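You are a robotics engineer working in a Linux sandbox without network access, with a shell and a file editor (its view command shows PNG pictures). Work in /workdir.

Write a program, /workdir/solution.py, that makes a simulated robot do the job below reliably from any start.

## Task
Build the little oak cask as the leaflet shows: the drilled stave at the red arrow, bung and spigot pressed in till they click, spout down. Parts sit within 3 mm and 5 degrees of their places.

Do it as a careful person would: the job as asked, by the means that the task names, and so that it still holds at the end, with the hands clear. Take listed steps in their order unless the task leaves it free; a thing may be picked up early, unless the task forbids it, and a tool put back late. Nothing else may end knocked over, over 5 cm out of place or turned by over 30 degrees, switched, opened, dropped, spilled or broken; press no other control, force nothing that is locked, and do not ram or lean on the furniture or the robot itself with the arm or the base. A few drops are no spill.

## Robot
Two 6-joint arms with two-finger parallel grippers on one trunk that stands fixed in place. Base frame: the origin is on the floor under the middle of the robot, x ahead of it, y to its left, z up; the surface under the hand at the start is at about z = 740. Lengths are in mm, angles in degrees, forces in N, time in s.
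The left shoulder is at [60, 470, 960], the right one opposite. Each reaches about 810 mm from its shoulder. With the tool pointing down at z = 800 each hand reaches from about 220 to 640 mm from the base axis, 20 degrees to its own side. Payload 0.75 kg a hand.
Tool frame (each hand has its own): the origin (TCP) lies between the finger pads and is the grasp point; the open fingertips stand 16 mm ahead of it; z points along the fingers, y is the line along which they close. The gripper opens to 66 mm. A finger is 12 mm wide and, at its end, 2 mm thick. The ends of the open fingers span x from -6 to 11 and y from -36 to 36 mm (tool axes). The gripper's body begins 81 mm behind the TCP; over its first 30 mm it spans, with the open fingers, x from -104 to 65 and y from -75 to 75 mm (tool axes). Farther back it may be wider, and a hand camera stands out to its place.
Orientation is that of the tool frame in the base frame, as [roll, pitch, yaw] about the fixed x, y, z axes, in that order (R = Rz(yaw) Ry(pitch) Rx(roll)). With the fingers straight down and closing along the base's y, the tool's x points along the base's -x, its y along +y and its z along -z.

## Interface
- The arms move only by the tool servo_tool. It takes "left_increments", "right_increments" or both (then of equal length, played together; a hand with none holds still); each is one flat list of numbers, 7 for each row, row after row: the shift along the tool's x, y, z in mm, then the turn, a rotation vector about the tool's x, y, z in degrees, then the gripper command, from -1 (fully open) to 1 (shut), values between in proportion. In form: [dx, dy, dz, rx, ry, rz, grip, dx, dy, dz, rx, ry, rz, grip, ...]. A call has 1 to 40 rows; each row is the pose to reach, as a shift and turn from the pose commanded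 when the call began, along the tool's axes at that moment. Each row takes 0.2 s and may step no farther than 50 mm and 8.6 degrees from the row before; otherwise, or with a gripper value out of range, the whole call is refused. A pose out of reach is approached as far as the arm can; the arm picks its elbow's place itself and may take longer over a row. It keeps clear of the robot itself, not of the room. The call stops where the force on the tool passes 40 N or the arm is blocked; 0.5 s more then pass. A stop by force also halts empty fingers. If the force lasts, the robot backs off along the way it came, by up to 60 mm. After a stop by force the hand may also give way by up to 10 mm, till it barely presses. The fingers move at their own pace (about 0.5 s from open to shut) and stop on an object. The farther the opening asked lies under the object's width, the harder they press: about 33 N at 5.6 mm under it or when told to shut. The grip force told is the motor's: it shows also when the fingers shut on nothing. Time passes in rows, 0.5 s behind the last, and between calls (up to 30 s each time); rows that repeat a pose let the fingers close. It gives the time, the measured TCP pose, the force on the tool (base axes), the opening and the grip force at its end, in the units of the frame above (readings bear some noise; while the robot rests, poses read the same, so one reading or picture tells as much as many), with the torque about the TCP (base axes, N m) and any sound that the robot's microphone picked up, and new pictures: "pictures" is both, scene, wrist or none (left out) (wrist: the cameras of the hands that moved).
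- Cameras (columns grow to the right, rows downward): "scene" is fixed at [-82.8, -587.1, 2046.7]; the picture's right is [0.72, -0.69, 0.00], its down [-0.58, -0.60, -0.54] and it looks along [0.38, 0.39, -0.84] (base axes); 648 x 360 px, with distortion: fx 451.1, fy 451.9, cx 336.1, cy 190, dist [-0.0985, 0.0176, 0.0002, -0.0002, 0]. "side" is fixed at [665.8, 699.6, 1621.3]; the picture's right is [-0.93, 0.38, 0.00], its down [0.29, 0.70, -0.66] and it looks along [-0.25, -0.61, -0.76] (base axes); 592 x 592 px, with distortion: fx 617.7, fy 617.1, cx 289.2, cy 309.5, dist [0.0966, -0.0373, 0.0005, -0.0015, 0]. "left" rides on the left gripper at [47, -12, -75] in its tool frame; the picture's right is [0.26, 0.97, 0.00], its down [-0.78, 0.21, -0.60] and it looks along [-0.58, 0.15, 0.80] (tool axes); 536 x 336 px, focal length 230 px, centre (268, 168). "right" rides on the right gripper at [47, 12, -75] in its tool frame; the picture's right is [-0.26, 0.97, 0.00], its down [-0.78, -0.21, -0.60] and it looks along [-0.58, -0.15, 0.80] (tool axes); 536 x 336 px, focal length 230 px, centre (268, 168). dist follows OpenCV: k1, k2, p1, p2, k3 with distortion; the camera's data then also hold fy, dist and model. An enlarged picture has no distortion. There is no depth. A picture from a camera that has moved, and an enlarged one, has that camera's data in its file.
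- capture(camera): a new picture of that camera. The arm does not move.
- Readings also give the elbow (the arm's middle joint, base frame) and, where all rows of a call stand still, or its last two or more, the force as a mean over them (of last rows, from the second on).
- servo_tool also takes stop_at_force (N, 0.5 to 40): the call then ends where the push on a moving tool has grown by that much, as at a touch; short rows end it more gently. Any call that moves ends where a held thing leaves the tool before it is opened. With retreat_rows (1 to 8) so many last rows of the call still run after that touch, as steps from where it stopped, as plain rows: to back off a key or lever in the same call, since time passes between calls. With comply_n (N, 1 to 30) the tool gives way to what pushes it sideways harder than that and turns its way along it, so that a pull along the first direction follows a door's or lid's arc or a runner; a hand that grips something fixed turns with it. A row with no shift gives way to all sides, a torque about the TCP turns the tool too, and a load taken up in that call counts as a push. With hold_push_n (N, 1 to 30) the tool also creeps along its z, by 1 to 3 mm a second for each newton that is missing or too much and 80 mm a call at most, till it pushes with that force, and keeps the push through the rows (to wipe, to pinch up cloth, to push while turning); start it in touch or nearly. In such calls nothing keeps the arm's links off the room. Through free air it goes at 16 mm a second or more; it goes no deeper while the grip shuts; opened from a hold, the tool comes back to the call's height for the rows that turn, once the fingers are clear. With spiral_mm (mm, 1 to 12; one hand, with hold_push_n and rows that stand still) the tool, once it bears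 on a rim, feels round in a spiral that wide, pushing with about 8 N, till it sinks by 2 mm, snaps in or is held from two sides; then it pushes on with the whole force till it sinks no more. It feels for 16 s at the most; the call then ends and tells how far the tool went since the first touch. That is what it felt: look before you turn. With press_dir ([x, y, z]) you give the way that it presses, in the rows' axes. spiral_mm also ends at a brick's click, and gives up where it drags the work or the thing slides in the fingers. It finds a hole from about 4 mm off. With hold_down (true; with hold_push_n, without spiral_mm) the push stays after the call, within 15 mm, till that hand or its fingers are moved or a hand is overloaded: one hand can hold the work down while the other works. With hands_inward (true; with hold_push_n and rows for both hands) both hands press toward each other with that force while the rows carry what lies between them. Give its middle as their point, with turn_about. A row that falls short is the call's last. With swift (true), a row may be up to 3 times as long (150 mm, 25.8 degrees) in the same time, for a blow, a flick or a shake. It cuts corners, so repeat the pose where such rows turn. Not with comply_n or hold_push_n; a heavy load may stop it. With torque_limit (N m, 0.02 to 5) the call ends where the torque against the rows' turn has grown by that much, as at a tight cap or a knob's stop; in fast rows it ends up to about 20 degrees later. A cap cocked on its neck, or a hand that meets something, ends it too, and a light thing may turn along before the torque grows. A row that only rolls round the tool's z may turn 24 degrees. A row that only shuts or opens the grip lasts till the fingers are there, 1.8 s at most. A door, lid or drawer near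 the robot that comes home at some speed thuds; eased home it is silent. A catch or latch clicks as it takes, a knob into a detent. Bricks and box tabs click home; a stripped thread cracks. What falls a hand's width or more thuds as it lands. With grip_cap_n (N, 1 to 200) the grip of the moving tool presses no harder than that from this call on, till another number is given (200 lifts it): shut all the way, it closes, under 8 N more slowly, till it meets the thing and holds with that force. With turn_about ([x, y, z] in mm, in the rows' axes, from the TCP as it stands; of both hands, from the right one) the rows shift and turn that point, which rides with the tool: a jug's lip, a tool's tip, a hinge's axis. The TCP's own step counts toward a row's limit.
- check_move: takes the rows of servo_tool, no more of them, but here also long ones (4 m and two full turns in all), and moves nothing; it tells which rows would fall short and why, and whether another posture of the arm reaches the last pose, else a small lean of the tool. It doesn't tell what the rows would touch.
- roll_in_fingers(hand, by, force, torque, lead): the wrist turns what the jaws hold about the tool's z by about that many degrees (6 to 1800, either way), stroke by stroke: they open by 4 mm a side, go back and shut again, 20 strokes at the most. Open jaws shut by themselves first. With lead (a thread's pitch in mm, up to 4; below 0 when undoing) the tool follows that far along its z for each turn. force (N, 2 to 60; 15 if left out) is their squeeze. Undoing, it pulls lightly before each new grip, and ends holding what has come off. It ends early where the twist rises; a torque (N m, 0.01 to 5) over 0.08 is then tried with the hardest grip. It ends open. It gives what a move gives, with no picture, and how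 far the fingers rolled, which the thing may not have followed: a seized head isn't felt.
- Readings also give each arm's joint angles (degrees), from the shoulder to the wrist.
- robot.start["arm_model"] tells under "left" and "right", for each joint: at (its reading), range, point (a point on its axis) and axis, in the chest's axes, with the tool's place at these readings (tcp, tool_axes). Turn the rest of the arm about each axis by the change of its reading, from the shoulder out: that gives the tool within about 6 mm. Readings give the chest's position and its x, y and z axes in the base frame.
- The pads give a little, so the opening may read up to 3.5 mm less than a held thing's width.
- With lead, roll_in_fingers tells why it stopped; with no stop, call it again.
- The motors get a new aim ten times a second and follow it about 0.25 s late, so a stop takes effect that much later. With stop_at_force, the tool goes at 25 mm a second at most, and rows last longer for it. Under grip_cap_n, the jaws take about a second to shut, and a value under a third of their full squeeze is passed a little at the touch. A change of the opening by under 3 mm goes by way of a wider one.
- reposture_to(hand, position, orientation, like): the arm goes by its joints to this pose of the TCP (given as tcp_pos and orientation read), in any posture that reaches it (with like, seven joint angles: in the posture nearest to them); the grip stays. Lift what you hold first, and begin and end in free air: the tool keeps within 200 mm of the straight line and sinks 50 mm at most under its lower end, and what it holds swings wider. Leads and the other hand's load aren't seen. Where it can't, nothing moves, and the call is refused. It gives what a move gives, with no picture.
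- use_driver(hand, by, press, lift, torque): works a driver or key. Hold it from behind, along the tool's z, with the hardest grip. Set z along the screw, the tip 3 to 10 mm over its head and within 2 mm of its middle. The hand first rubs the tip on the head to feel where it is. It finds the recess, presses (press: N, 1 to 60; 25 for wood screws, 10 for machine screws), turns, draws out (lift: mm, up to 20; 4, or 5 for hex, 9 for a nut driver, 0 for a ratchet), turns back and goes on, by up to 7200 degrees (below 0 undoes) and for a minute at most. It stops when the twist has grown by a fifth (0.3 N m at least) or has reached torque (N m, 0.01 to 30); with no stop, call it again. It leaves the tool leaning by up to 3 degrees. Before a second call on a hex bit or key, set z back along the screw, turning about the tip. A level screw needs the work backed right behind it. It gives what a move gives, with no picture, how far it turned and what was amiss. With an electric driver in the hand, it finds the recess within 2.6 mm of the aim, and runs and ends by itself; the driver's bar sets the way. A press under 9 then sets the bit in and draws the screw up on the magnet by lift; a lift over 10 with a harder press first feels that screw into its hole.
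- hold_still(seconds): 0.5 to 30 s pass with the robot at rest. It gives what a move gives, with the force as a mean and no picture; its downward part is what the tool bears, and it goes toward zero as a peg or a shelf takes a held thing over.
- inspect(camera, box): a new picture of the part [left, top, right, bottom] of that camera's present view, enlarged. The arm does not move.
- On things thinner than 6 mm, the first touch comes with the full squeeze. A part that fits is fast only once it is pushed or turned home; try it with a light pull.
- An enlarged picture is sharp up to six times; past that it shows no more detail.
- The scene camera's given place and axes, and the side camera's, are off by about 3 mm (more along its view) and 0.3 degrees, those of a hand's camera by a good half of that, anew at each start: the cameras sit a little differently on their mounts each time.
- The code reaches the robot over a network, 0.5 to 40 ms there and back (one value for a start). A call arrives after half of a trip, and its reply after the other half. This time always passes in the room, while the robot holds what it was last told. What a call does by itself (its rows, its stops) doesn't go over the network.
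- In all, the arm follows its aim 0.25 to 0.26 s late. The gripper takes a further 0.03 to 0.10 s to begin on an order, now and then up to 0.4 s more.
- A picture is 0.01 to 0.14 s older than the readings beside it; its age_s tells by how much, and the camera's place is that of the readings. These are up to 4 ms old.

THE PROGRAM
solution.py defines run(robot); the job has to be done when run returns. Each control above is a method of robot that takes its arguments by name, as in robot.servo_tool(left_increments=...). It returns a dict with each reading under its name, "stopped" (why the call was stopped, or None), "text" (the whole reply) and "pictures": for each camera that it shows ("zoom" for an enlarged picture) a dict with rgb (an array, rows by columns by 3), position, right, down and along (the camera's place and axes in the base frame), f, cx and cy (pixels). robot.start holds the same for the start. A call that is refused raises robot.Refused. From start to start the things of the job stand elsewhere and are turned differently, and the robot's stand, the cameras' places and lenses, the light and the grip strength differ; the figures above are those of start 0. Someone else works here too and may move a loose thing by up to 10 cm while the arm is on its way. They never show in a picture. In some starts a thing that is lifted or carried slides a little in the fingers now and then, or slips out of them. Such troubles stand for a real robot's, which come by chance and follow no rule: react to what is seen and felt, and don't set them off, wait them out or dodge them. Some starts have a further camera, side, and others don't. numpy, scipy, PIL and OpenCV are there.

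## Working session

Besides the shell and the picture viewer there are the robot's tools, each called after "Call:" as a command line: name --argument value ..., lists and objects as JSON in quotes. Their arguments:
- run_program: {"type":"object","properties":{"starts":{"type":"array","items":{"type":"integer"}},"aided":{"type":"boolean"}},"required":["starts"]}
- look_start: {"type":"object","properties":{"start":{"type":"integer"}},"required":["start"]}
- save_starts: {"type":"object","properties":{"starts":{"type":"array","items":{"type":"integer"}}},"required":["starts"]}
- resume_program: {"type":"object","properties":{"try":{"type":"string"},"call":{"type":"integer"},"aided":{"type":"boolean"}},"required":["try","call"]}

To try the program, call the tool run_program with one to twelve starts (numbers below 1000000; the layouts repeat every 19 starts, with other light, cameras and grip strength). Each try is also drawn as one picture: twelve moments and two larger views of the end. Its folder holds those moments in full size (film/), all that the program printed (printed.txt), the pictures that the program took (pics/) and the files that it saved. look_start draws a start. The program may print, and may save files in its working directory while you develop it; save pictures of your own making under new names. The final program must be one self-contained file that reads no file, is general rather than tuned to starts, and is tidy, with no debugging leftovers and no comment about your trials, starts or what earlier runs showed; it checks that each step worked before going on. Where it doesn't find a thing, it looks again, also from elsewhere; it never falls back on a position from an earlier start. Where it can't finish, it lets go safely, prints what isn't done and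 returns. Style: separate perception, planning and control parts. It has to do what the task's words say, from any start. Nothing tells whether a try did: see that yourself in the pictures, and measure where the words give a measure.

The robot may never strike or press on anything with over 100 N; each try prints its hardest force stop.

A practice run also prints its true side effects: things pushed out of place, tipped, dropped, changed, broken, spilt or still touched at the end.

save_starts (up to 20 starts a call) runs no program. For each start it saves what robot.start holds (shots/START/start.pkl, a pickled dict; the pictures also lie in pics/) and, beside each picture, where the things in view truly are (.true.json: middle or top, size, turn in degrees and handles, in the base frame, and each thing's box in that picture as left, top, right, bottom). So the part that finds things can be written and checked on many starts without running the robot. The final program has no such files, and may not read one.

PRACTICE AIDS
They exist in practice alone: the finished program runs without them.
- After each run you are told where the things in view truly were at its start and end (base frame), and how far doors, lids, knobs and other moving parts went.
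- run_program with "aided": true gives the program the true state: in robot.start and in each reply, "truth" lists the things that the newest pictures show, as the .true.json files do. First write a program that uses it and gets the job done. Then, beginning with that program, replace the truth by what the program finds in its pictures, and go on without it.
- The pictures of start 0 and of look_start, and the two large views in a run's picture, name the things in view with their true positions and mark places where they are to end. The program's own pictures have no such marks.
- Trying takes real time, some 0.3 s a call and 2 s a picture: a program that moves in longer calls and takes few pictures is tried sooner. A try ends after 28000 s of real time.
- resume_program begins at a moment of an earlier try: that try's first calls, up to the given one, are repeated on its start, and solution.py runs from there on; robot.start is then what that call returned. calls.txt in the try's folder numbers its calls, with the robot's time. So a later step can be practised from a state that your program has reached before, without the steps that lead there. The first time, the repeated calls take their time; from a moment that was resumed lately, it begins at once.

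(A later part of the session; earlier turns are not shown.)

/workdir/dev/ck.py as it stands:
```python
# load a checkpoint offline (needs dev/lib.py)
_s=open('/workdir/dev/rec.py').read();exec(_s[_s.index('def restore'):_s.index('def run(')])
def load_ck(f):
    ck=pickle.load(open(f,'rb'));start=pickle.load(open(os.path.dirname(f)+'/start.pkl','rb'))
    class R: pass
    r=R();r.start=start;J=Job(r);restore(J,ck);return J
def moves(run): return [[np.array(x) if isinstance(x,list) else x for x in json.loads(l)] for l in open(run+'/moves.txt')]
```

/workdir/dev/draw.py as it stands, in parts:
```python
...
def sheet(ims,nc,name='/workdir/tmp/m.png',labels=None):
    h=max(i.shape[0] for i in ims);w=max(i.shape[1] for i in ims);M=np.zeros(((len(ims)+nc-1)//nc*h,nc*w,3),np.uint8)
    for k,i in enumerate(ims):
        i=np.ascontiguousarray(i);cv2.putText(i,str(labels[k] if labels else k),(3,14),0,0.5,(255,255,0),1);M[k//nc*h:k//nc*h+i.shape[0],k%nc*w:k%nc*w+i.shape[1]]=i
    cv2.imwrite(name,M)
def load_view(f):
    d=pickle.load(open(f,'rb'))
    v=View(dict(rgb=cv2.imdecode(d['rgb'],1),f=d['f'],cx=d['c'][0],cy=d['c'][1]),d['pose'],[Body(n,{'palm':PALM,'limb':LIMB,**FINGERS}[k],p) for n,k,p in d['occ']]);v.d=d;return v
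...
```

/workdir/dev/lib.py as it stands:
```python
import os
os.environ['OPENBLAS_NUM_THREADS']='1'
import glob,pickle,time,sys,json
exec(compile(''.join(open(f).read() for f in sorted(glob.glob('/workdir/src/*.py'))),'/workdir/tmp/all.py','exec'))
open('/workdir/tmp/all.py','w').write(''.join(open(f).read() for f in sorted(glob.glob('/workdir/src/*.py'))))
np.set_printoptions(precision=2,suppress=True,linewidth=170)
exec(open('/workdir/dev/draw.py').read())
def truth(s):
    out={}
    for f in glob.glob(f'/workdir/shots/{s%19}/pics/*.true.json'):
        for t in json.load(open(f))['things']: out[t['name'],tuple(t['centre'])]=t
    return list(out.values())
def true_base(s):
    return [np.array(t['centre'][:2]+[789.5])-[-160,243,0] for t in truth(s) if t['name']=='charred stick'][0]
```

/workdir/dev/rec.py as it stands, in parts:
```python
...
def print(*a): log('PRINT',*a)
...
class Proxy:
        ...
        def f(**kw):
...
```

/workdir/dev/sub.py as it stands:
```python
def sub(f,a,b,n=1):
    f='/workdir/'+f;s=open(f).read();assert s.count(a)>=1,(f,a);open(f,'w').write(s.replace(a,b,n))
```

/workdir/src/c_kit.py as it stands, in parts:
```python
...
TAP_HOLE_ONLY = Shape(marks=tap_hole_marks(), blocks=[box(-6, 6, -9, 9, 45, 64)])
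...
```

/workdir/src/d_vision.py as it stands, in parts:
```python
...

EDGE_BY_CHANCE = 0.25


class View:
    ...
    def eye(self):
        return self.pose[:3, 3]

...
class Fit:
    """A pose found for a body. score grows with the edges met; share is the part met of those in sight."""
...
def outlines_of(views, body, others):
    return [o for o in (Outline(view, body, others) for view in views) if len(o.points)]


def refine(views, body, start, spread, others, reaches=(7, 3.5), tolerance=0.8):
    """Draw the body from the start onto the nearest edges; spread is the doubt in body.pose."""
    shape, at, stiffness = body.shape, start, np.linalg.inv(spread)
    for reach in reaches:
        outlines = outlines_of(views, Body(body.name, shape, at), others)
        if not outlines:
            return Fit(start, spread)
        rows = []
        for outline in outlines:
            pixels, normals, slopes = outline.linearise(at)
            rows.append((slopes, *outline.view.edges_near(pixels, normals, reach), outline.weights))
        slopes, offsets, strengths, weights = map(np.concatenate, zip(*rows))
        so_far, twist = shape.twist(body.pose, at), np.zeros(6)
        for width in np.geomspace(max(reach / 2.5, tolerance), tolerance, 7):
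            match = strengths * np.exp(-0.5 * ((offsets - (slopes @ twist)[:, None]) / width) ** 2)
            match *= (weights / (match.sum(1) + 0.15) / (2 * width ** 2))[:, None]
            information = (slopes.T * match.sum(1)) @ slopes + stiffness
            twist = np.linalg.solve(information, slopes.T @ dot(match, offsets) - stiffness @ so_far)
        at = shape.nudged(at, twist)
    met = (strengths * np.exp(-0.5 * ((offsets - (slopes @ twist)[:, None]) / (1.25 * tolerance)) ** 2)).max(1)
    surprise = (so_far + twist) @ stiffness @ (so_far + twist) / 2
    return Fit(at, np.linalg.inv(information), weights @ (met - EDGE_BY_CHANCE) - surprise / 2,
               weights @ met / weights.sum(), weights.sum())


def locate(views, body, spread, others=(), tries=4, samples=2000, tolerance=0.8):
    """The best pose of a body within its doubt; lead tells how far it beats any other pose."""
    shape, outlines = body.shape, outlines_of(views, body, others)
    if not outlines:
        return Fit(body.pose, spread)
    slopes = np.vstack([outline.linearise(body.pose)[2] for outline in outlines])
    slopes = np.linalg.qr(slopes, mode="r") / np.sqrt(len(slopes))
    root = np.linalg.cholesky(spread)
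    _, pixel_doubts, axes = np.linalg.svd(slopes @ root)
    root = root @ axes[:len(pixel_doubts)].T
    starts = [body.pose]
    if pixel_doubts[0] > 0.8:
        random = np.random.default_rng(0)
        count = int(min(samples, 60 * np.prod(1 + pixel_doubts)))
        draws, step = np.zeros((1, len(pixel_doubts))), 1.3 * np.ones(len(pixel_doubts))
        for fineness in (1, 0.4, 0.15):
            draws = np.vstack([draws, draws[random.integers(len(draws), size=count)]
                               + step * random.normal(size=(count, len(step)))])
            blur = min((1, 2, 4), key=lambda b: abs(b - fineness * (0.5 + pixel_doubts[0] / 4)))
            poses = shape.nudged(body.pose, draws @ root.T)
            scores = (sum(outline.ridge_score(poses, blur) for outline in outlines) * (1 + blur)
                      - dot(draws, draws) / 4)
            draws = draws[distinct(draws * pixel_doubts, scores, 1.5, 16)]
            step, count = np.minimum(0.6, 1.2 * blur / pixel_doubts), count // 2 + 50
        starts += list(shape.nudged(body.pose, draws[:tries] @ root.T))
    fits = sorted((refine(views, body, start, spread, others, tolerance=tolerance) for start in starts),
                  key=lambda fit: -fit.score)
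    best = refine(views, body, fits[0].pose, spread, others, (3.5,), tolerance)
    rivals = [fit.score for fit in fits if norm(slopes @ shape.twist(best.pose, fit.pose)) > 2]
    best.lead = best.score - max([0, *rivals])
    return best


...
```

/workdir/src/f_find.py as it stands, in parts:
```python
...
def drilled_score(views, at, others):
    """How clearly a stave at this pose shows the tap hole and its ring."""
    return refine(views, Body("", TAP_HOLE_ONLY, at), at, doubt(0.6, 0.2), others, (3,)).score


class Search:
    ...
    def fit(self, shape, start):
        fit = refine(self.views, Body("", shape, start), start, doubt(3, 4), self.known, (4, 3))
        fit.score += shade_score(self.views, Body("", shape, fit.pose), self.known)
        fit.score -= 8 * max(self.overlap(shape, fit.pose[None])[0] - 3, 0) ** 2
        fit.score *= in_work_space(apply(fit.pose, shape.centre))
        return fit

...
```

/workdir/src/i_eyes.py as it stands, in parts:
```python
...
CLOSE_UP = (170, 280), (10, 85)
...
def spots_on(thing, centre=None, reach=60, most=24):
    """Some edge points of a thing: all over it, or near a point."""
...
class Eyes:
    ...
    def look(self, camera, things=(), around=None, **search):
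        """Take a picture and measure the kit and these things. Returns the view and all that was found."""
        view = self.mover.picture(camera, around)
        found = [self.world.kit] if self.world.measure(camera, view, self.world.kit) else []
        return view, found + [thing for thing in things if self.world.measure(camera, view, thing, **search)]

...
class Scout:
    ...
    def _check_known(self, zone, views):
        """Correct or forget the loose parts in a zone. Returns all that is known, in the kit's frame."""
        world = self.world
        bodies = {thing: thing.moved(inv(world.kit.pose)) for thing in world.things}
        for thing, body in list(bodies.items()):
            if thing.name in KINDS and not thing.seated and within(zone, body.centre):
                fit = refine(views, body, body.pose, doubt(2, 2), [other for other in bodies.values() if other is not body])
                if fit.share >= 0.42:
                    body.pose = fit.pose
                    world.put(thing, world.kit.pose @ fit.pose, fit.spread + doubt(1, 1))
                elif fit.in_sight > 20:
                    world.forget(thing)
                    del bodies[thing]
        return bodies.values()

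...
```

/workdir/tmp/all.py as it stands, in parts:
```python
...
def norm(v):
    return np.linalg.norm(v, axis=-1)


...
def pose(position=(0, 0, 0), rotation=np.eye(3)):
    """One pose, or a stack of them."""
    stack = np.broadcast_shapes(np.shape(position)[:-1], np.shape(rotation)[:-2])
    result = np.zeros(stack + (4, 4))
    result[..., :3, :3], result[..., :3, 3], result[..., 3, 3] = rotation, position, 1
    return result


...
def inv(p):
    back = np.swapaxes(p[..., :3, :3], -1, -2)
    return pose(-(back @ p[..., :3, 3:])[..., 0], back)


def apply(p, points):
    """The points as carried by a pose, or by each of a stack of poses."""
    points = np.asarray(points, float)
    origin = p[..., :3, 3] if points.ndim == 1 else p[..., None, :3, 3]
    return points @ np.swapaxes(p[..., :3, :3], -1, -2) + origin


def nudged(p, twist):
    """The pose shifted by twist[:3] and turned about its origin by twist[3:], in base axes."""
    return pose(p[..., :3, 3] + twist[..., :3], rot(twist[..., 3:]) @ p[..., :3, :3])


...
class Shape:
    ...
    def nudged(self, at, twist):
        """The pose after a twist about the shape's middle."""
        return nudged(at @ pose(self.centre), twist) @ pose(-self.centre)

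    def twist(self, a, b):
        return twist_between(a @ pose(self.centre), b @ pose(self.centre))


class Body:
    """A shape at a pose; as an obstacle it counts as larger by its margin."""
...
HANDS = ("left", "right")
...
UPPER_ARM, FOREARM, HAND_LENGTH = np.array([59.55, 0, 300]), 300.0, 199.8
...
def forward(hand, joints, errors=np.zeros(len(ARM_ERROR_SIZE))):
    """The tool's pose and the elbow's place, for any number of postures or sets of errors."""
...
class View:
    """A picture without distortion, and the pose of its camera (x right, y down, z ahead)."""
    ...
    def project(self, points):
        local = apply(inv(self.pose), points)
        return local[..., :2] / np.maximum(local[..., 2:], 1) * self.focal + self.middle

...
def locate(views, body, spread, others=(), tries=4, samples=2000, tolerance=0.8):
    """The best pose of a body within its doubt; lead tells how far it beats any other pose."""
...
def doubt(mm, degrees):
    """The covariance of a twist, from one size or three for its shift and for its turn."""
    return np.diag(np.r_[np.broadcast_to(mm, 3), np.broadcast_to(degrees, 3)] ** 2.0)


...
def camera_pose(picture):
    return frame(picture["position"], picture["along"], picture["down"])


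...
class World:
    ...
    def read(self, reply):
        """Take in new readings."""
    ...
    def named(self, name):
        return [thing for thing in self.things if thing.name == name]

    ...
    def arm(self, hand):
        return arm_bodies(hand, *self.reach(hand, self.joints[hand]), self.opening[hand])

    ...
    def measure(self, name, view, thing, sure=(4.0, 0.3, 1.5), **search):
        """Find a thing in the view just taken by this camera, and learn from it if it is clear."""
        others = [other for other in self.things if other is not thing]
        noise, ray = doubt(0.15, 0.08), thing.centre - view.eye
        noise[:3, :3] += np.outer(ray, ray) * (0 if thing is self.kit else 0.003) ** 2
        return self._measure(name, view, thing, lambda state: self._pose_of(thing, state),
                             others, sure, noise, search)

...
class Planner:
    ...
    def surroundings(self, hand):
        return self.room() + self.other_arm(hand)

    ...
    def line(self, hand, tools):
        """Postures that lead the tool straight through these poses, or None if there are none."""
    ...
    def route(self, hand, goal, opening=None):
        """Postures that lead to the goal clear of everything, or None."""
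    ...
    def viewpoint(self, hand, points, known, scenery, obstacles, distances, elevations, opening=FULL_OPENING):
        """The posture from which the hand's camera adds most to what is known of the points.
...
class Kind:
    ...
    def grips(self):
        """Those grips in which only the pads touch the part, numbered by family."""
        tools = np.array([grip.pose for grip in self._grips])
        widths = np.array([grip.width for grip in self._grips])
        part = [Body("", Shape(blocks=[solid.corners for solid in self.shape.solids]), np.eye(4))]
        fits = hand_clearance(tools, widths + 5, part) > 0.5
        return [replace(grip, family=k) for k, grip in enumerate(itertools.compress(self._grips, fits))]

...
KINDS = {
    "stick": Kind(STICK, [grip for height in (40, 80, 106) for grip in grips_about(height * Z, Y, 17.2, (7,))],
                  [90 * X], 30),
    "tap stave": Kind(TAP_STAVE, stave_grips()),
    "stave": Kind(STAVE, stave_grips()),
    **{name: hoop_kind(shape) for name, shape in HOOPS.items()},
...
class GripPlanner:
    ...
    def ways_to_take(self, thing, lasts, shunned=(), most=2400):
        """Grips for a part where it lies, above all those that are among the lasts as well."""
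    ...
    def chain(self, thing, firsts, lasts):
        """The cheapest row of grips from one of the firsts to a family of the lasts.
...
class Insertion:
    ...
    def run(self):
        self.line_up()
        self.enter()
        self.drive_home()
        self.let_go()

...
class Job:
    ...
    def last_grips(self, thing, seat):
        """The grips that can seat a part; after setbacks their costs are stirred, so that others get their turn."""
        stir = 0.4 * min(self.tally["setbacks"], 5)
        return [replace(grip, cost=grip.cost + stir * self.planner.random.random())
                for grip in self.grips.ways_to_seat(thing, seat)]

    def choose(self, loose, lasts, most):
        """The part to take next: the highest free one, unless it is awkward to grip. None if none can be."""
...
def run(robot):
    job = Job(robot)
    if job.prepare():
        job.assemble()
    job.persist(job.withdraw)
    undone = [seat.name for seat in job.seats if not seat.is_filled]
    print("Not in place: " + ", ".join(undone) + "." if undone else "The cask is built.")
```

```bash
cd /workdir && cat > tmp/a.py <<'E'
exec(open('/workdir/dev/lib.py').read())
st=pickle.load(open('runs/019_start1/start.pkl','rb'))
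for k,p in st['pictures'].items():print(k,np.round(p['position']))
for l in open('runs/019_start1/paths.txt'):
    c,h,q0,path,q1,qo=json.loads(l)
    if c in(23,25,27) or 189<=c<=194:
        for tag,q in (('from',q0),*[('via',p) for p in path],('got',q1)):
            t,e=forward(h,np.array(q));print(c,h,tag,np.array(q).round(),'elbow',e.round(),'wrist',apply(t,-HAND_LENGTH*Z).round(),'tcp',t[:3,3].round())
E
python tmp/a.py; grep -h -E "leant|blocked" runs/*/log.txt | cut -c1-200 | sort | uniq -c | sort -rn | head -20; ls runs/019_start1/ | grep -v -E "^v[0-9]|^ck"; ls runs/019_start1/film
```

```text
scene [ 254.  944. 1461.]
right [ 300.  -39. 1045.]
left [ 324.  290. 1140.]
side [  78. 1567. 1839.]
23 right from [  16.   31.   56.    6.   64. -158.] elbow [ 257. -412. 1187.] wrist [ 544. -328. 1201.] tcp [ 630. -283. 1026.]
23 right via [46. 21. 81. -6. 89. 43.] elbow [ 173. -354. 1219.] wrist [ 379. -143. 1160.] tcp [ 369. -183.  964.]
23 right got [46. 21. 80. -6. 89. 43.] elbow [ 175. -352. 1218.] wrist [ 381. -142. 1159.] tcp [ 371. -182.  964.]
25 right from [46. 21. 80. -6. 89. 43.] elbow [ 175. -352. 1218.] wrist [ 381. -142. 1159.] tcp [ 371. -182.  964.]
25 right via [10. 22. 76. 25. 88. 77.] elbow [ 227. -441. 1215.] wrist [ 519. -391. 1172.] tcp [ 487. -310.  992.]
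25 right via [-27.  36.  70.  65.  84. 128.] elbow [ 260. -574. 1167.] wrist [ 516. -706. 1086.] tcp [ 598. -546.  999.]
25 right got [-24.  35.  70.  65.  84. 128.] elbow [ 263. -560. 1171.] wrist [ 528. -678. 1094.] tcp [ 601. -514. 1007.]
27 right from [-24.  35.  70.  65.  84. 128.] elbow [ 263. -560. 1171.] wrist [ 528. -678. 1094.] tcp [ 601. -514. 1007.]
27 right via [ 15. -30. 105.   0.  85.   0.] elbow [ -35. -495. 1250.] wrist [ 245. -420. 1327.] tcp [ 311. -403. 1139.]
27 right got [ 15. -30. 105.   0.  85.  -0.] elbow [ -36. -495. 1249.] wrist [ 245. -422. 1328.] tcp [ 311. -404. 1140.]
190 right from [ 70.  31.  91. -35.  97.  31.] elbow [ 131. -277. 1187.] wrist [ 219.  -37. 1030.] tcp [ 289. -177.  906.]
190 right via [35. 37. 54. -2. 87. 74.] elbow [ 248. -340. 1163.] wrist [ 494. -169. 1158.] tcp [ 503. -170.  959.]
190 right got [35. 37. 54. -2. 87. 74.] elbow [ 247. -341. 1164.] wrist [ 494. -170. 1157.] tcp [ 502. -173.  958.]
192 right from [35. 37. 54. -2. 87. 74.] elbow [ 247. -341. 1164.] wrist [ 494. -170. 1157.] tcp [ 502. -173.  958.]
192 right via [-38.  40.  62.  63.  92. 112.] elbow [ 248. -616. 1152.] wrist [ 479. -797. 1090.] tcp [ 569. -642. 1002.]
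192 right got [-23.  39.  61.  58.  91. 109.] elbow [ 277. -561. 1155.] wrist [ 549. -675. 1100.] tcp [ 592. -510.  996.]
193 right from [-23.  39.  61.  58.  91. 109.] elbow [ 277. -561. 1155.] wrist [ 549. -675. 1100.] tcp [ 592. -510.  996.]
193 right via [ 15. -30. 105.   0.  85.   0.] elbow [ -35. -495. 1250.] wrist [ 245. -420. 1327.] tcp [ 311. -403. 1139.]
193 right got [ 17. -32. 105.  -2.  84.   1.] elbow [ -45. -501. 1245.] wrist [ 230. -419. 1334.] tcp [ 307. -403. 1150.]
      1  192  549.4   198   TEXT stopped in row 20 (right hand): the arm was blocked (forearm on something outside); the commanded pose is now the measured one
      1  192  549.4   198   STOPPED servo_tool stopped in row 20 (right hand): the arm was blocked (forearm on something outside); the commanded pose is now the measured one
      1   27   75.7    17   TEXT the right forearm leant on something, up to 16 N
      1   25   67.8    16   TEXT the right forearm leant on something, up to 18 N
calls.txt
film
film.png
log.txt
moves.txt
paths.txt
pics
printed.txt
solution.py
start.pkl
00_0s.png
01_34s.png
02_68s.png
03_108s.png
04_146s.png
05_223s.png
06_278s.png
07_354s.png
08_454s.png
09_598s.png
10_758s.png
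11_907s.png
```

View /workdir/runs/019_start1/film.png

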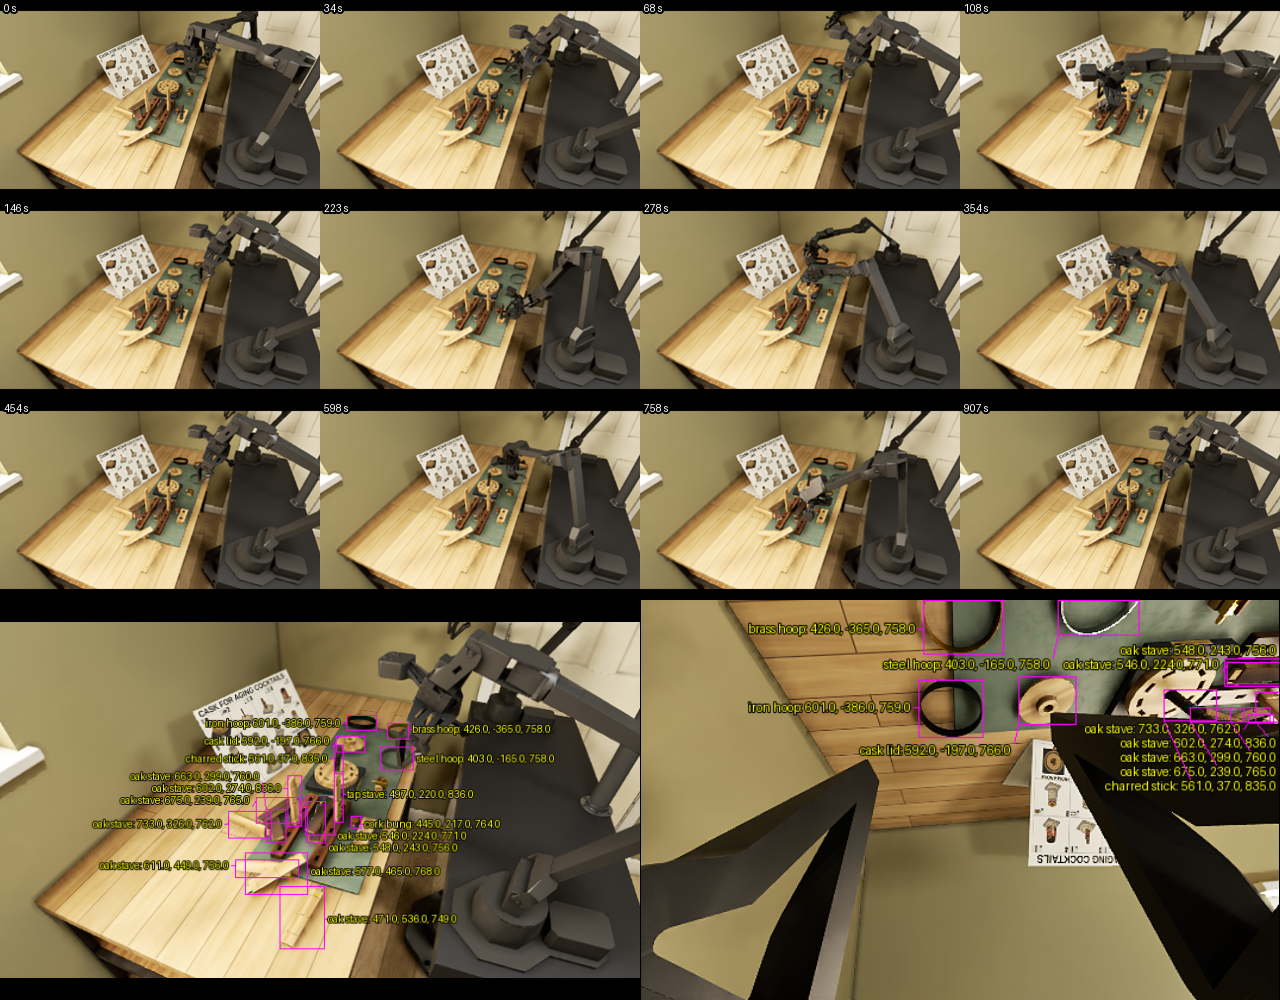

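```bash
cd /workdir && cat > tmp/a.py <<'E'
exec(open('/workdir/dev/lib.py').read())
ims=[]
for s in range(19):
    st=pickle.load(open(f'shots/{s}/start.pkl','rb'));b=true_base(s)
    yy,xx=np.meshgrid(np.arange(1150,-1150,-6.),np.arange(1350,100,-6.));P=np.stack([xx,yy,740+0*xx],-1)
    row=[]
    for c in('scene','side'):
        if c in st['pictures']:
            p=st['pictures'][c];v=View(p,camera_pose(p));u=v.project(P.reshape(-1,3)).reshape(*xx.shape,2).astype(np.float32)
            row.append(cv2.remap(v.rgb[:,:,::-1],u[...,0],u[...,1],cv2.INTER_LINEAR))
    im=row[0].copy()
    if len(row)>1:m=im.sum(-1)==0;im[m]=row[1][m]
    for y in(-700,700):cv2.line(im,(int((1150-y)/6),0),(int((1150-y)/6),400),(0,0,255),1)
    cv2.line(im,(0,int((1350-950)/6)),(400,int((1350-950)/6)),(0,0,255),1)
    ims.append(im);print(s,b.round(),[np.round(st['pictures'][c]['position']) for c in('scene','side') if c in st['pictures']])
sheet(ims,4)
E
python tmp/a.py
```

```text
0 [518. -20. 790.] [array([ -83., -587., 2047.]), array([ 666.,  700., 1621.])]
1 [568.  30. 790.] [array([ 254.,  944., 1461.]), array([  78., 1567., 1839.])]
2 [518.  30. 790.] [array([ 874., -433., 1725.]), array([ 102., -511., 1725.])]
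3 [518. -70. 790.] [array([ 764.,  716., 1504.]), array([-199.,  634., 1943.])]
4 [518.  30. 790.] [array([  22., 1541., 1861.]), array([ 185.,  922., 1471.])]
5 [518.  30. 790.] [array([1026., 1037., 1698.]), array([-256.,  968., 1698.])]
6 [518.  80. 790.] [array([ 835., -394., 1745.]), array([ -46.,  707., 2027.])]
7 [518. -70. 790.] [array([ 861.,  525., 1575.]), array([-216.,  920., 2166.])]
8 [518.  30. 790.] [array([  35., -361., 1786.]), array([ 906.,  517., 1786.])]
9 [468. -70. 790.] [array([ 151.,  692., 2004.]), array([ 672.,  467., 1723.])]
10 [468. -20. 790.] [array([ 607.,  595., 1671.]), array([-119.,  981., 2235.])]
11 [518.  30. 790.] [array([ 904.,  685., 1462.]), array([ 146.,  919., 1074.])]
12 [518.  30. 790.] [array([ -35.,  405., 1738.]), array([ 929., -418., 1703.])]
13 [518. -70. 790.] [array([  68.,  756., 1723.]), array([ 683.,  943., 1608.])]
14 [568. -20. 790.] [array([ 159.,  828., 1490.]), array([ -67., 1418., 1894.])]
15 [568.  30. 790.] [array([ 125.,  784., 1434.]), array([ 751.,  822., 1436.])]
16 [518.  30. 790.] [array([ 517.,  975., 1677.]), array([-463., 1224., 2135.])]
17 [518. -20. 790.] [array([ 691.,  482., 1710.]), array([ 188.,  799., 1925.])]
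18 [518. -20. 790.] [array([ 840., -449., 1696.]), array([-787., 1418., 2019.])]
```

View /workdir/tmp/m.png

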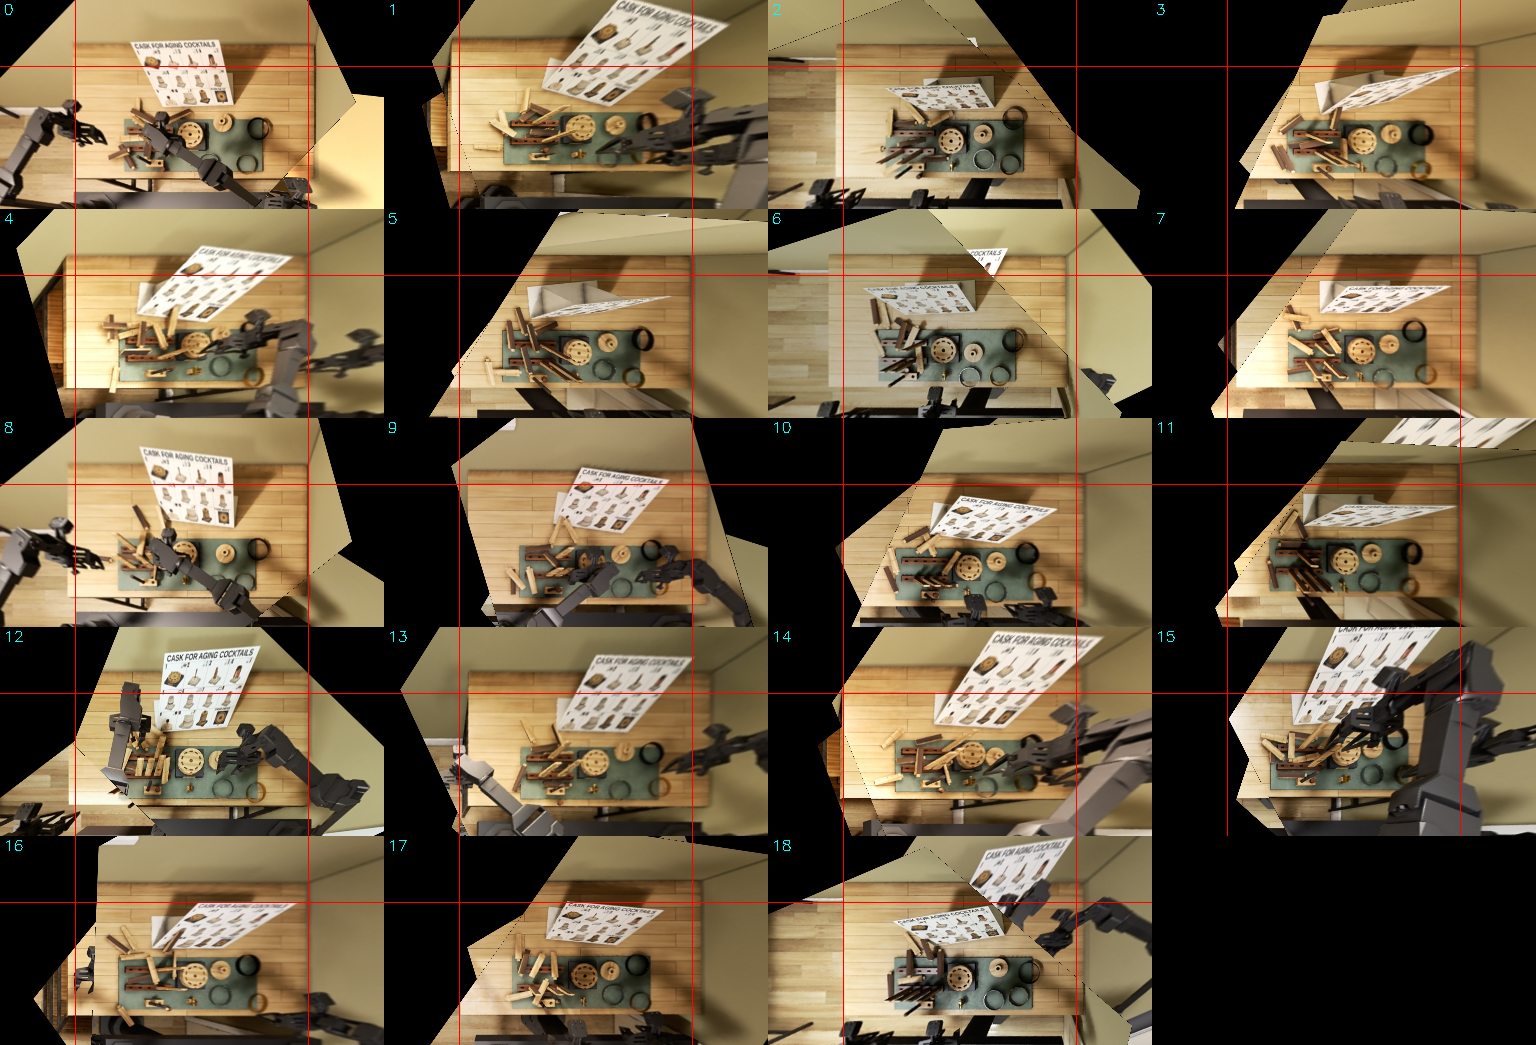

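```bash
cd /workdir && cat > tmp/p.py <<'E'
exec(open('/workdir/dev/lib.py').read());exec(open('/workdir/dev/ck.py').read())
import cProfile,pstats
cv2.setNumThreads(1)
J=load_ck('runs/019_start0/ck0602.pkl');w=J.world
def job():
    for n in range(285,305):
        v=load_view(f'runs/019_start0/v{n:03d}.pkl');T=v.d['things']
        B=[Body(t.name,t.shape,p) for t,(n_,p,h) in zip(w.things,T)]
        held=[b for b,(n_,p,h) in zip(B,T) if h]
        sp=doubt(1.7,.25) if v.d['name'] in HANDS else doubt(.2,.1)
        t0=time.process_time();f=locate([v],B[0],sp,B[1:]);t1=time.process_time()
        for b in held:g=locate([v],b,doubt(1.5,1),[x for x in B if x is not b])
        print(n,v.d['name'],round(v.focal),f'{f.score:.0f} {f.share:.2f} {t1-t0:.2f} {time.process_time()-t1:.2f}')
cProfile.run('job()','tmp/prof');pstats.Stats('tmp/prof').sort_stats('cumtime').print_stats(28)
print(len(w.kit.shape.points),len(w.state))
E
python tmp/p.py | cut -c1-150
```

```text
285 scene 2699 173 0.57 0.28 0.00
286 side 3740 62 0.44 0.67 0.00
287 left 230 110 0.74 0.40 0.00
288 left 394 40 0.74 0.41 0.00
289 left 230 109 0.64 0.41 0.00
290 left 230 45 0.58 0.38 0.00
291 left 230 38 0.67 0.36 0.28
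292 left 230 115 0.62 1.01 0.25
293 right 230 141 0.67 0.57 0.19
294 right 230 100 0.69 0.54 0.24
295 left 230 167 0.59 0.88 0.22
296 right 230 112 0.75 0.51 0.24
297 left 230 171 0.61 1.07 0.32
298 left 367 82 0.61 0.96 0.36
299 left 230 148 0.59 0.96 0.30
300 left 758 36 0.51 0.72 0.28
301 left 480 50 0.55 0.76 0.36
302 left 489 50 0.53 0.75 0.38
303 left 750 58 0.57 0.77 0.29
304 left 502 60 0.57 0.82 0.00
Mon Dec 21 22:15:30 2026    tmp/prof

         2142653 function calls (2140721 primitive calls) in 20.742 seconds

   Ordered by: cumulative time
   List reduced from 247 to 28 due to restriction <28>

   ncalls  tottime  percall  cumtime  percall filename:lineno(function)
        1    0.000    0.000   20.742   20.742 {built-in method builtins.exec}
        1    0.001    0.001   20.741   20.741 <string>:1(<module>)
        1    0.033    0.033   20.740   20.740 /workdir/tmp/p.py:5(job)
       33    0.074    0.002   20.607    0.624 /workdir/tmp/all.py:676(locate)
      194    0.381    0.002   14.108    0.073 /workdir/tmp/all.py:651(refine)
      388    0.004    0.000   13.037    0.034 /workdir/tmp/all.py:647(outlines_of)
      776    0.004    0.000   13.032    0.017 /workdir/tmp/all.py:648(<genexpr>)
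      388    0.387    0.001   13.028    0.034 /workdir/tmp/all.py:607(__init__)
 2361/429    0.007    0.000   12.780    0.030 {built-in method builtins.sorted}
      194    0.004    0.000   12.777    0.066 /workdir/tmp/all.py:701(<genexpr>)
      388    0.116    0.000   11.877    0.031 /workdir/tmp/all.py:548(shows)
      776    0.079    0.000   11.583    0.015 /workdir/tmp/all.py:286(hidden_by)
    10136    0.594    0.000   11.501    0.001 /workdir/tmp/all.py:272(hides)
    23986    2.813    0.000    6.841    0.000 /workdir/tmp/all.py:159(hides)
    34122    2.077    0.000    5.507    0.000 /workdir/tmp/all.py:172(passes_near)
       96    0.005    0.000    4.532    0.047 {built-in method builtins.sum}
      192    0.004    0.000    4.527    0.024 /workdir/tmp/all.py:696(<genexpr>)
       96    1.242    0.013    4.523    0.047 /workdir/tmp/all.py:627(ridge_score)
   106559    0.688    0.000    2.965    0.000 /workdir/tmp/all.py:25(dot)
       96    0.002    0.000    2.357    0.025 /workdir/tmp/all.py:584(ridges)
   106559    1.920    0.000    1.920    0.000 {built-in method numpy._core._multiarray_umath.c_einsum}
       22    0.104    0.005    1.857    0.084 /workdir/tmp/all.py:574(ridge_maps)
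    23228    1.339    0.000    1.529    0.000 /workdir/tmp/all.py:69(apply)
      776    0.163    0.000    0.909    0.001 /workdir/tmp/all.py:616(linearise)
    79332    0.905    0.000    0.905    0.000 {method 'reduce' of 'numpy.ufunc' objects}


5480 184
```

```bash
cd /workdir && python - <<'E'
exec(open('dev/sub.py').read())
f='src/d_vision.py'
sub(f,'''def refine(views, body, start, spread, others, reaches=(7, 3.5), tolerance=0.8):
    """Draw the body from the start onto the nearest edges; spread is the doubt in body.pose."""
    shape, at, stiffness = body.shape, start, np.linalg.inv(spread)
    for reach in reaches:
        outlines = outlines_of(views, Body(body.name, shape, at), others)
        if not outlines:
            return Fit(start, spread)
        rows = []
''','''def refine(views, body, spread, others, reaches=(7, 3.5)):
    """Draw a body onto the nearest edges in the views; spread is the doubt in its pose."""
    return draw_in(outlines_of(views, body, others), body, body.pose, spread, reaches)


def draw_in(outlines, body, start, spread, reaches=(7, 3.5)):
    if not outlines:
        return Fit(start, spread)
    shape, at, stiffness, tolerance = body.shape, start, np.linalg.inv(spread), EDGE_TOLERANCE
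    for reach in reaches:
        rows = []
''')
sub(f,'EDGE_BY_CHANCE = 0.25\n','EDGE_BY_CHANCE, EDGE_TOLERANCE = 0.25, 0.8\n')
sub(f,'''def locate(views, body, spread, others=(), tries=4, samples=2000, tolerance=0.8):
    """The best pose of a body within its doubt; lead tells how far it beats any other pose."""
    shape, outlines = body.shape, outlines_of(views, body, others)
    if not outlines:
        return Fit(body.pose, spread)
''','''def locate(views, body, spread, others=(), tries=4, samples=2000, enough=(np.inf, 1)):
    """The best pose of a body within its doubt; lead tells how far it beats any other pose.

    No other pose is sought if the nearest edges give a score and a share that are enough.
    """
    shape, outlines = body.shape, outlines_of(views, body, others)
    nearest = draw_in(outlines, body, body.pose, spread)
    if not outlines or (nearest.score > enough[0] and nearest.share > enough[1]):
        return replace(nearest, lead=nearest.score)
''')
sub(f,"    starts = [body.pose]\n","    fits = [nearest]\n")
sub(f,'''        starts += list(shape.nudged(body.pose, draws[:tries] @ root.T))
    fits = sorted((refine(views, body, start, spread, others, tolerance=tolerance) for start in starts),
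                  key=lambda fit: -fit.score)
    best = refine(views, body, fits[0].pose, spread, others, (3.5,), tolerance)
    rivals = [fit.score for fit in fits if norm(slopes @ shape.twist(best.pose, fit.pose)) > 2]
    best.lead = best.score - max([0, *rivals])
    return best
''','''        fits += [draw_in(outlines, body, start, spread) for start in shape.nudged(body.pose, draws[:tries] @ root.T)]
    best = max(fits, key=lambda fit: fit.score)
    lead = best.score - max([0, *[fit.score for fit in fits if norm(slopes @ shape.twist(best.pose, fit.pose)) > 2]])
    if norm(slopes @ shape.twist(body.pose, best.pose)) > 2:
        outlines = outlines_of(views, Body(body.name, shape, best.pose), others)
    return replace(draw_in(outlines, body, best.pose, spread, (3.5,)), lead=lead)
''')
sub('src/f_find.py','refine(views, Body("", TAP_HOLE_ONLY, at), at, doubt(0.6, 0.2), others, (3,))','refine(views, Body("", TAP_HOLE_ONLY, at), doubt(0.6, 0.2), others, (3,))')
sub('src/f_find.py','refine(self.views, Body("", shape, start), start, doubt(3, 4), self.known, (4, 3))','refine(self.views, Body("", shape, start), doubt(3, 4), self.known, (4, 3))')
sub('src/i_eyes.py','refine(views, body, body.pose, doubt(2, 2)','refine(views, body, doubt(2, 2)')
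sub('src/i_eyes.py','if self.world.measure(camera, view, self.world.kit) else []','if self.world.measure(camera, view, self.world.kit, enough=(30, 0.52)) else []')
E
sed -i 's/f=locate(\[v\],B\[0\],sp,B\[1:\])/f=locate([v],B[0],sp,B[1:],enough=(30,.52))/' tmp/p.py; python tmp/p.py | cut -c1-150 | head -48
cat > tmp/p2.py <<'E'
exec(open('/workdir/dev/lib.py').read());exec(open('/workdir/dev/ck.py').read())
import cProfile,pstats
J=load_ck(sorted(glob.glob('runs/019_start0/ck04*.pkl'))[2]);w=J.world
seat=[s for s in J.seats if not s.is_filled][0];print([t.holder for t in w.things if t.holder],seat.name)
KINDS['stave'].first_grips
def job():
    loose=[t for t in w.named('stave') if not t.seated];T=[time.process_time()]
    def tick(n):T.append(time.process_time());print(n,round(T[-1]-T[-2],2))
    lasts=J.last_grips(loose[0],seat);tick(('lasts',len(lasts)))
    thing=J.choose(loose,lasts,2400);tick('choose')
    ways=J.grips.ways_to_take(thing,lasts);tick('ways')
    plan=J.grips.chain(thing,ways,lasts);tick('chain')
    sp=spots_on(thing);known=np.tile(0.1*np.eye(3),(len(sp),1,1))
    f=J.planner.viewpoint('left',sp,known,w.things+w.arm('right'),J.planner.surroundings('left'),*CLOSE_UP);tick('viewpoint')
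    r=J.planner.route('left',f[0]);tick('route')
cProfile.run('job()','tmp/prof');pstats.Stats('tmp/prof').sort_stats('cumtime').print_stats(24)
E
python tmp/p2.py | cut -c1-150
```

```text
285 scene 2699 179 0.57 0.09 0.00
286 side 3740 62 0.44 0.30 0.00
287 left 230 110 0.73 0.04 0.00
288 left 394 42 0.75 0.03 0.00
289 left 230 108 0.64 0.04 0.00
290 left 230 46 0.59 0.03 0.00
291 left 230 37 0.67 0.03 0.20
292 left 230 130 0.61 0.08 0.19
293 right 230 145 0.67 0.06 0.16
294 right 230 102 0.68 0.05 0.18
295 left 230 186 0.59 0.09 0.17
296 right 230 113 0.75 0.05 0.17
297 left 230 193 0.59 0.10 0.21
298 left 367 120 0.60 0.09 0.26
299 left 230 153 0.59 0.09 0.17
300 left 758 35 0.50 0.36 0.13
301 left 480 91 0.61 0.07 0.21
302 left 489 92 0.62 0.07 0.21
303 left 750 58 0.57 0.06 0.25
304 left 502 77 0.58 0.07 0.00
Mon Dec 21 22:16:02 2026    tmp/prof

         361433 function calls in 4.528 seconds

   Ordered by: cumulative time
   List reduced from 250 to 28 due to restriction <28>

   ncalls  tottime  percall  cumtime  percall filename:lineno(function)
        1    0.000    0.000    4.528    4.528 {built-in method builtins.exec}
        1    0.002    0.002    4.528    4.528 <string>:1(<module>)
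        1    0.012    0.012    4.526    4.526 /workdir/tmp/p.py:5(job)
       33    0.030    0.001    4.457    0.135 /workdir/tmp/all.py:679(locate)
       45    0.001    0.000    1.931    0.043 {built-in method builtins.sum}
       90    0.001    0.000    1.930    0.021 /workdir/tmp/all.py:703(<genexpr>)
       45    0.441    0.010    1.928    0.043 /workdir/tmp/all.py:627(ridge_score)
      108    0.165    0.002    1.321    0.012 /workdir/tmp/all.py:656(draw_in)
       45    0.001    0.000    1.172    0.026 /workdir/tmp/all.py:584(ridges)
       34    0.000    0.000    0.972    0.029 /workdir/tmp/all.py:647(outlines_of)
       68    0.000    0.000    0.971    0.014 /workdir/tmp/all.py:648(<genexpr>)
       34    0.031    0.001    0.971    0.029 /workdir/tmp/all.py:607(__init__)
       34    0.008    0.000    0.884    0.026 /workdir/tmp/all.py:548(shows)
       16    0.062    0.004    0.865    0.054 /workdir/tmp/all.py:574(ridge_maps)
       68    0.006    0.000    0.864    0.013 /workdir/tmp/all.py:286(hidden_by)
      890    0.043    0.000    0.858    0.001 /workdir/tmp/all.py:272(hides)
      201    0.075    0.000    0.592    0.003 /workdir/tmp/all.py:589(edges_near)
     2158    0.225    0.000    0.534    0.000 /workdir/tmp/all.py:159(hides)
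      329    0.444    0.001    0.444    0.001 /workdir/tmp/all.py:566(_edge_strength)
     3048    0.148    0.000    0.402    0.000 /workdir/tmp/all.py:172(passes_near)
['left'] stave
('lasts', 46) 1.8
choose 1.6
ways 1.56
chain 0.57
viewpoint 0.14
route 0.17
Mon Dec 21 22:16:11 2026    tmp/prof

         793645 function calls (793527 primitive calls) in 6.683 seconds

   Ordered by: cumulative time
   List reduced from 345 to 24 due to restriction <24>

   ncalls  tottime  percall  cumtime  percall filename:lineno(function)
        1    0.000    0.000    6.683    6.683 {built-in method builtins.exec}
        1    0.000    0.000    6.683    6.683 <string>:1(<module>)
        1    0.000    0.000    6.683    6.683 /workdir/tmp/p2.py:6(job)
     1200    0.953    0.001    4.555    0.004 /workdir/tmp/all.py:1201(clearance)
      389    0.032    0.000    4.409    0.011 /workdir/tmp/all.py:1221(hand_clearance)
        8    0.027    0.003    3.668    0.458 /workdir/tmp/all.py:1577(_open_hand)
        2    0.156    0.078    3.639    1.819 /workdir/tmp/all.py:1615(ways_to_take)
        1    0.000    0.000    1.980    1.980 /workdir/tmp/all.py:2708(last_grips)
        1    0.000    0.000    1.979    1.979 /workdir/tmp/all.py:1668(ways_to_seat)
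        2    0.010    0.005    1.979    0.989 /workdir/tmp/all.py:1638(placings)
        1    0.000    0.000    1.800    1.800 /workdir/tmp/all.py:2714(choose)
    25561    1.159    0.000    1.646    0.000 /workdir/tmp/all.py:154(distance)
       42    0.015    0.000    1.498    0.036 /workdir/tmp/all.py:1568(strain_at)
       37    0.104    0.003    1.192    0.032 /workdir/tmp/all.py:809(posture)
    24367    0.764    0.000    0.934    0.000 /workdir/tmp/all.py:69(apply)
      173    0.411    0.002    0.731    0.004 /workdir/tmp/all.py:344(backward)
      160    0.408    0.003    0.671    0.004 /workdir/tmp/all.py:325(forward)
        1    0.000    0.000    0.644    0.644 /workdir/tmp/all.py:1725(chain)
    64560    0.620    0.000    0.620    0.000 {method 'reduce' of 'numpy.ufunc' objects}
     1959    0.388    0.000    0.424    0.000 /workdir/tmp/all.py:313(spin)
    25579    0.053    0.000    0.394    0.000 {method 'max' of 'numpy.ndarray' objects}
       39    0.001    0.000    0.390    0.010 /workdir/tmp/all.py:1707(_passes)
       11    0.001    0.000    0.378    0.034 /workdir/tmp/all.py:1250(arm_clearance)
    12516    0.041    0.000    0.341    0.000 /workdir/tmp/all.py:21(norm)
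```

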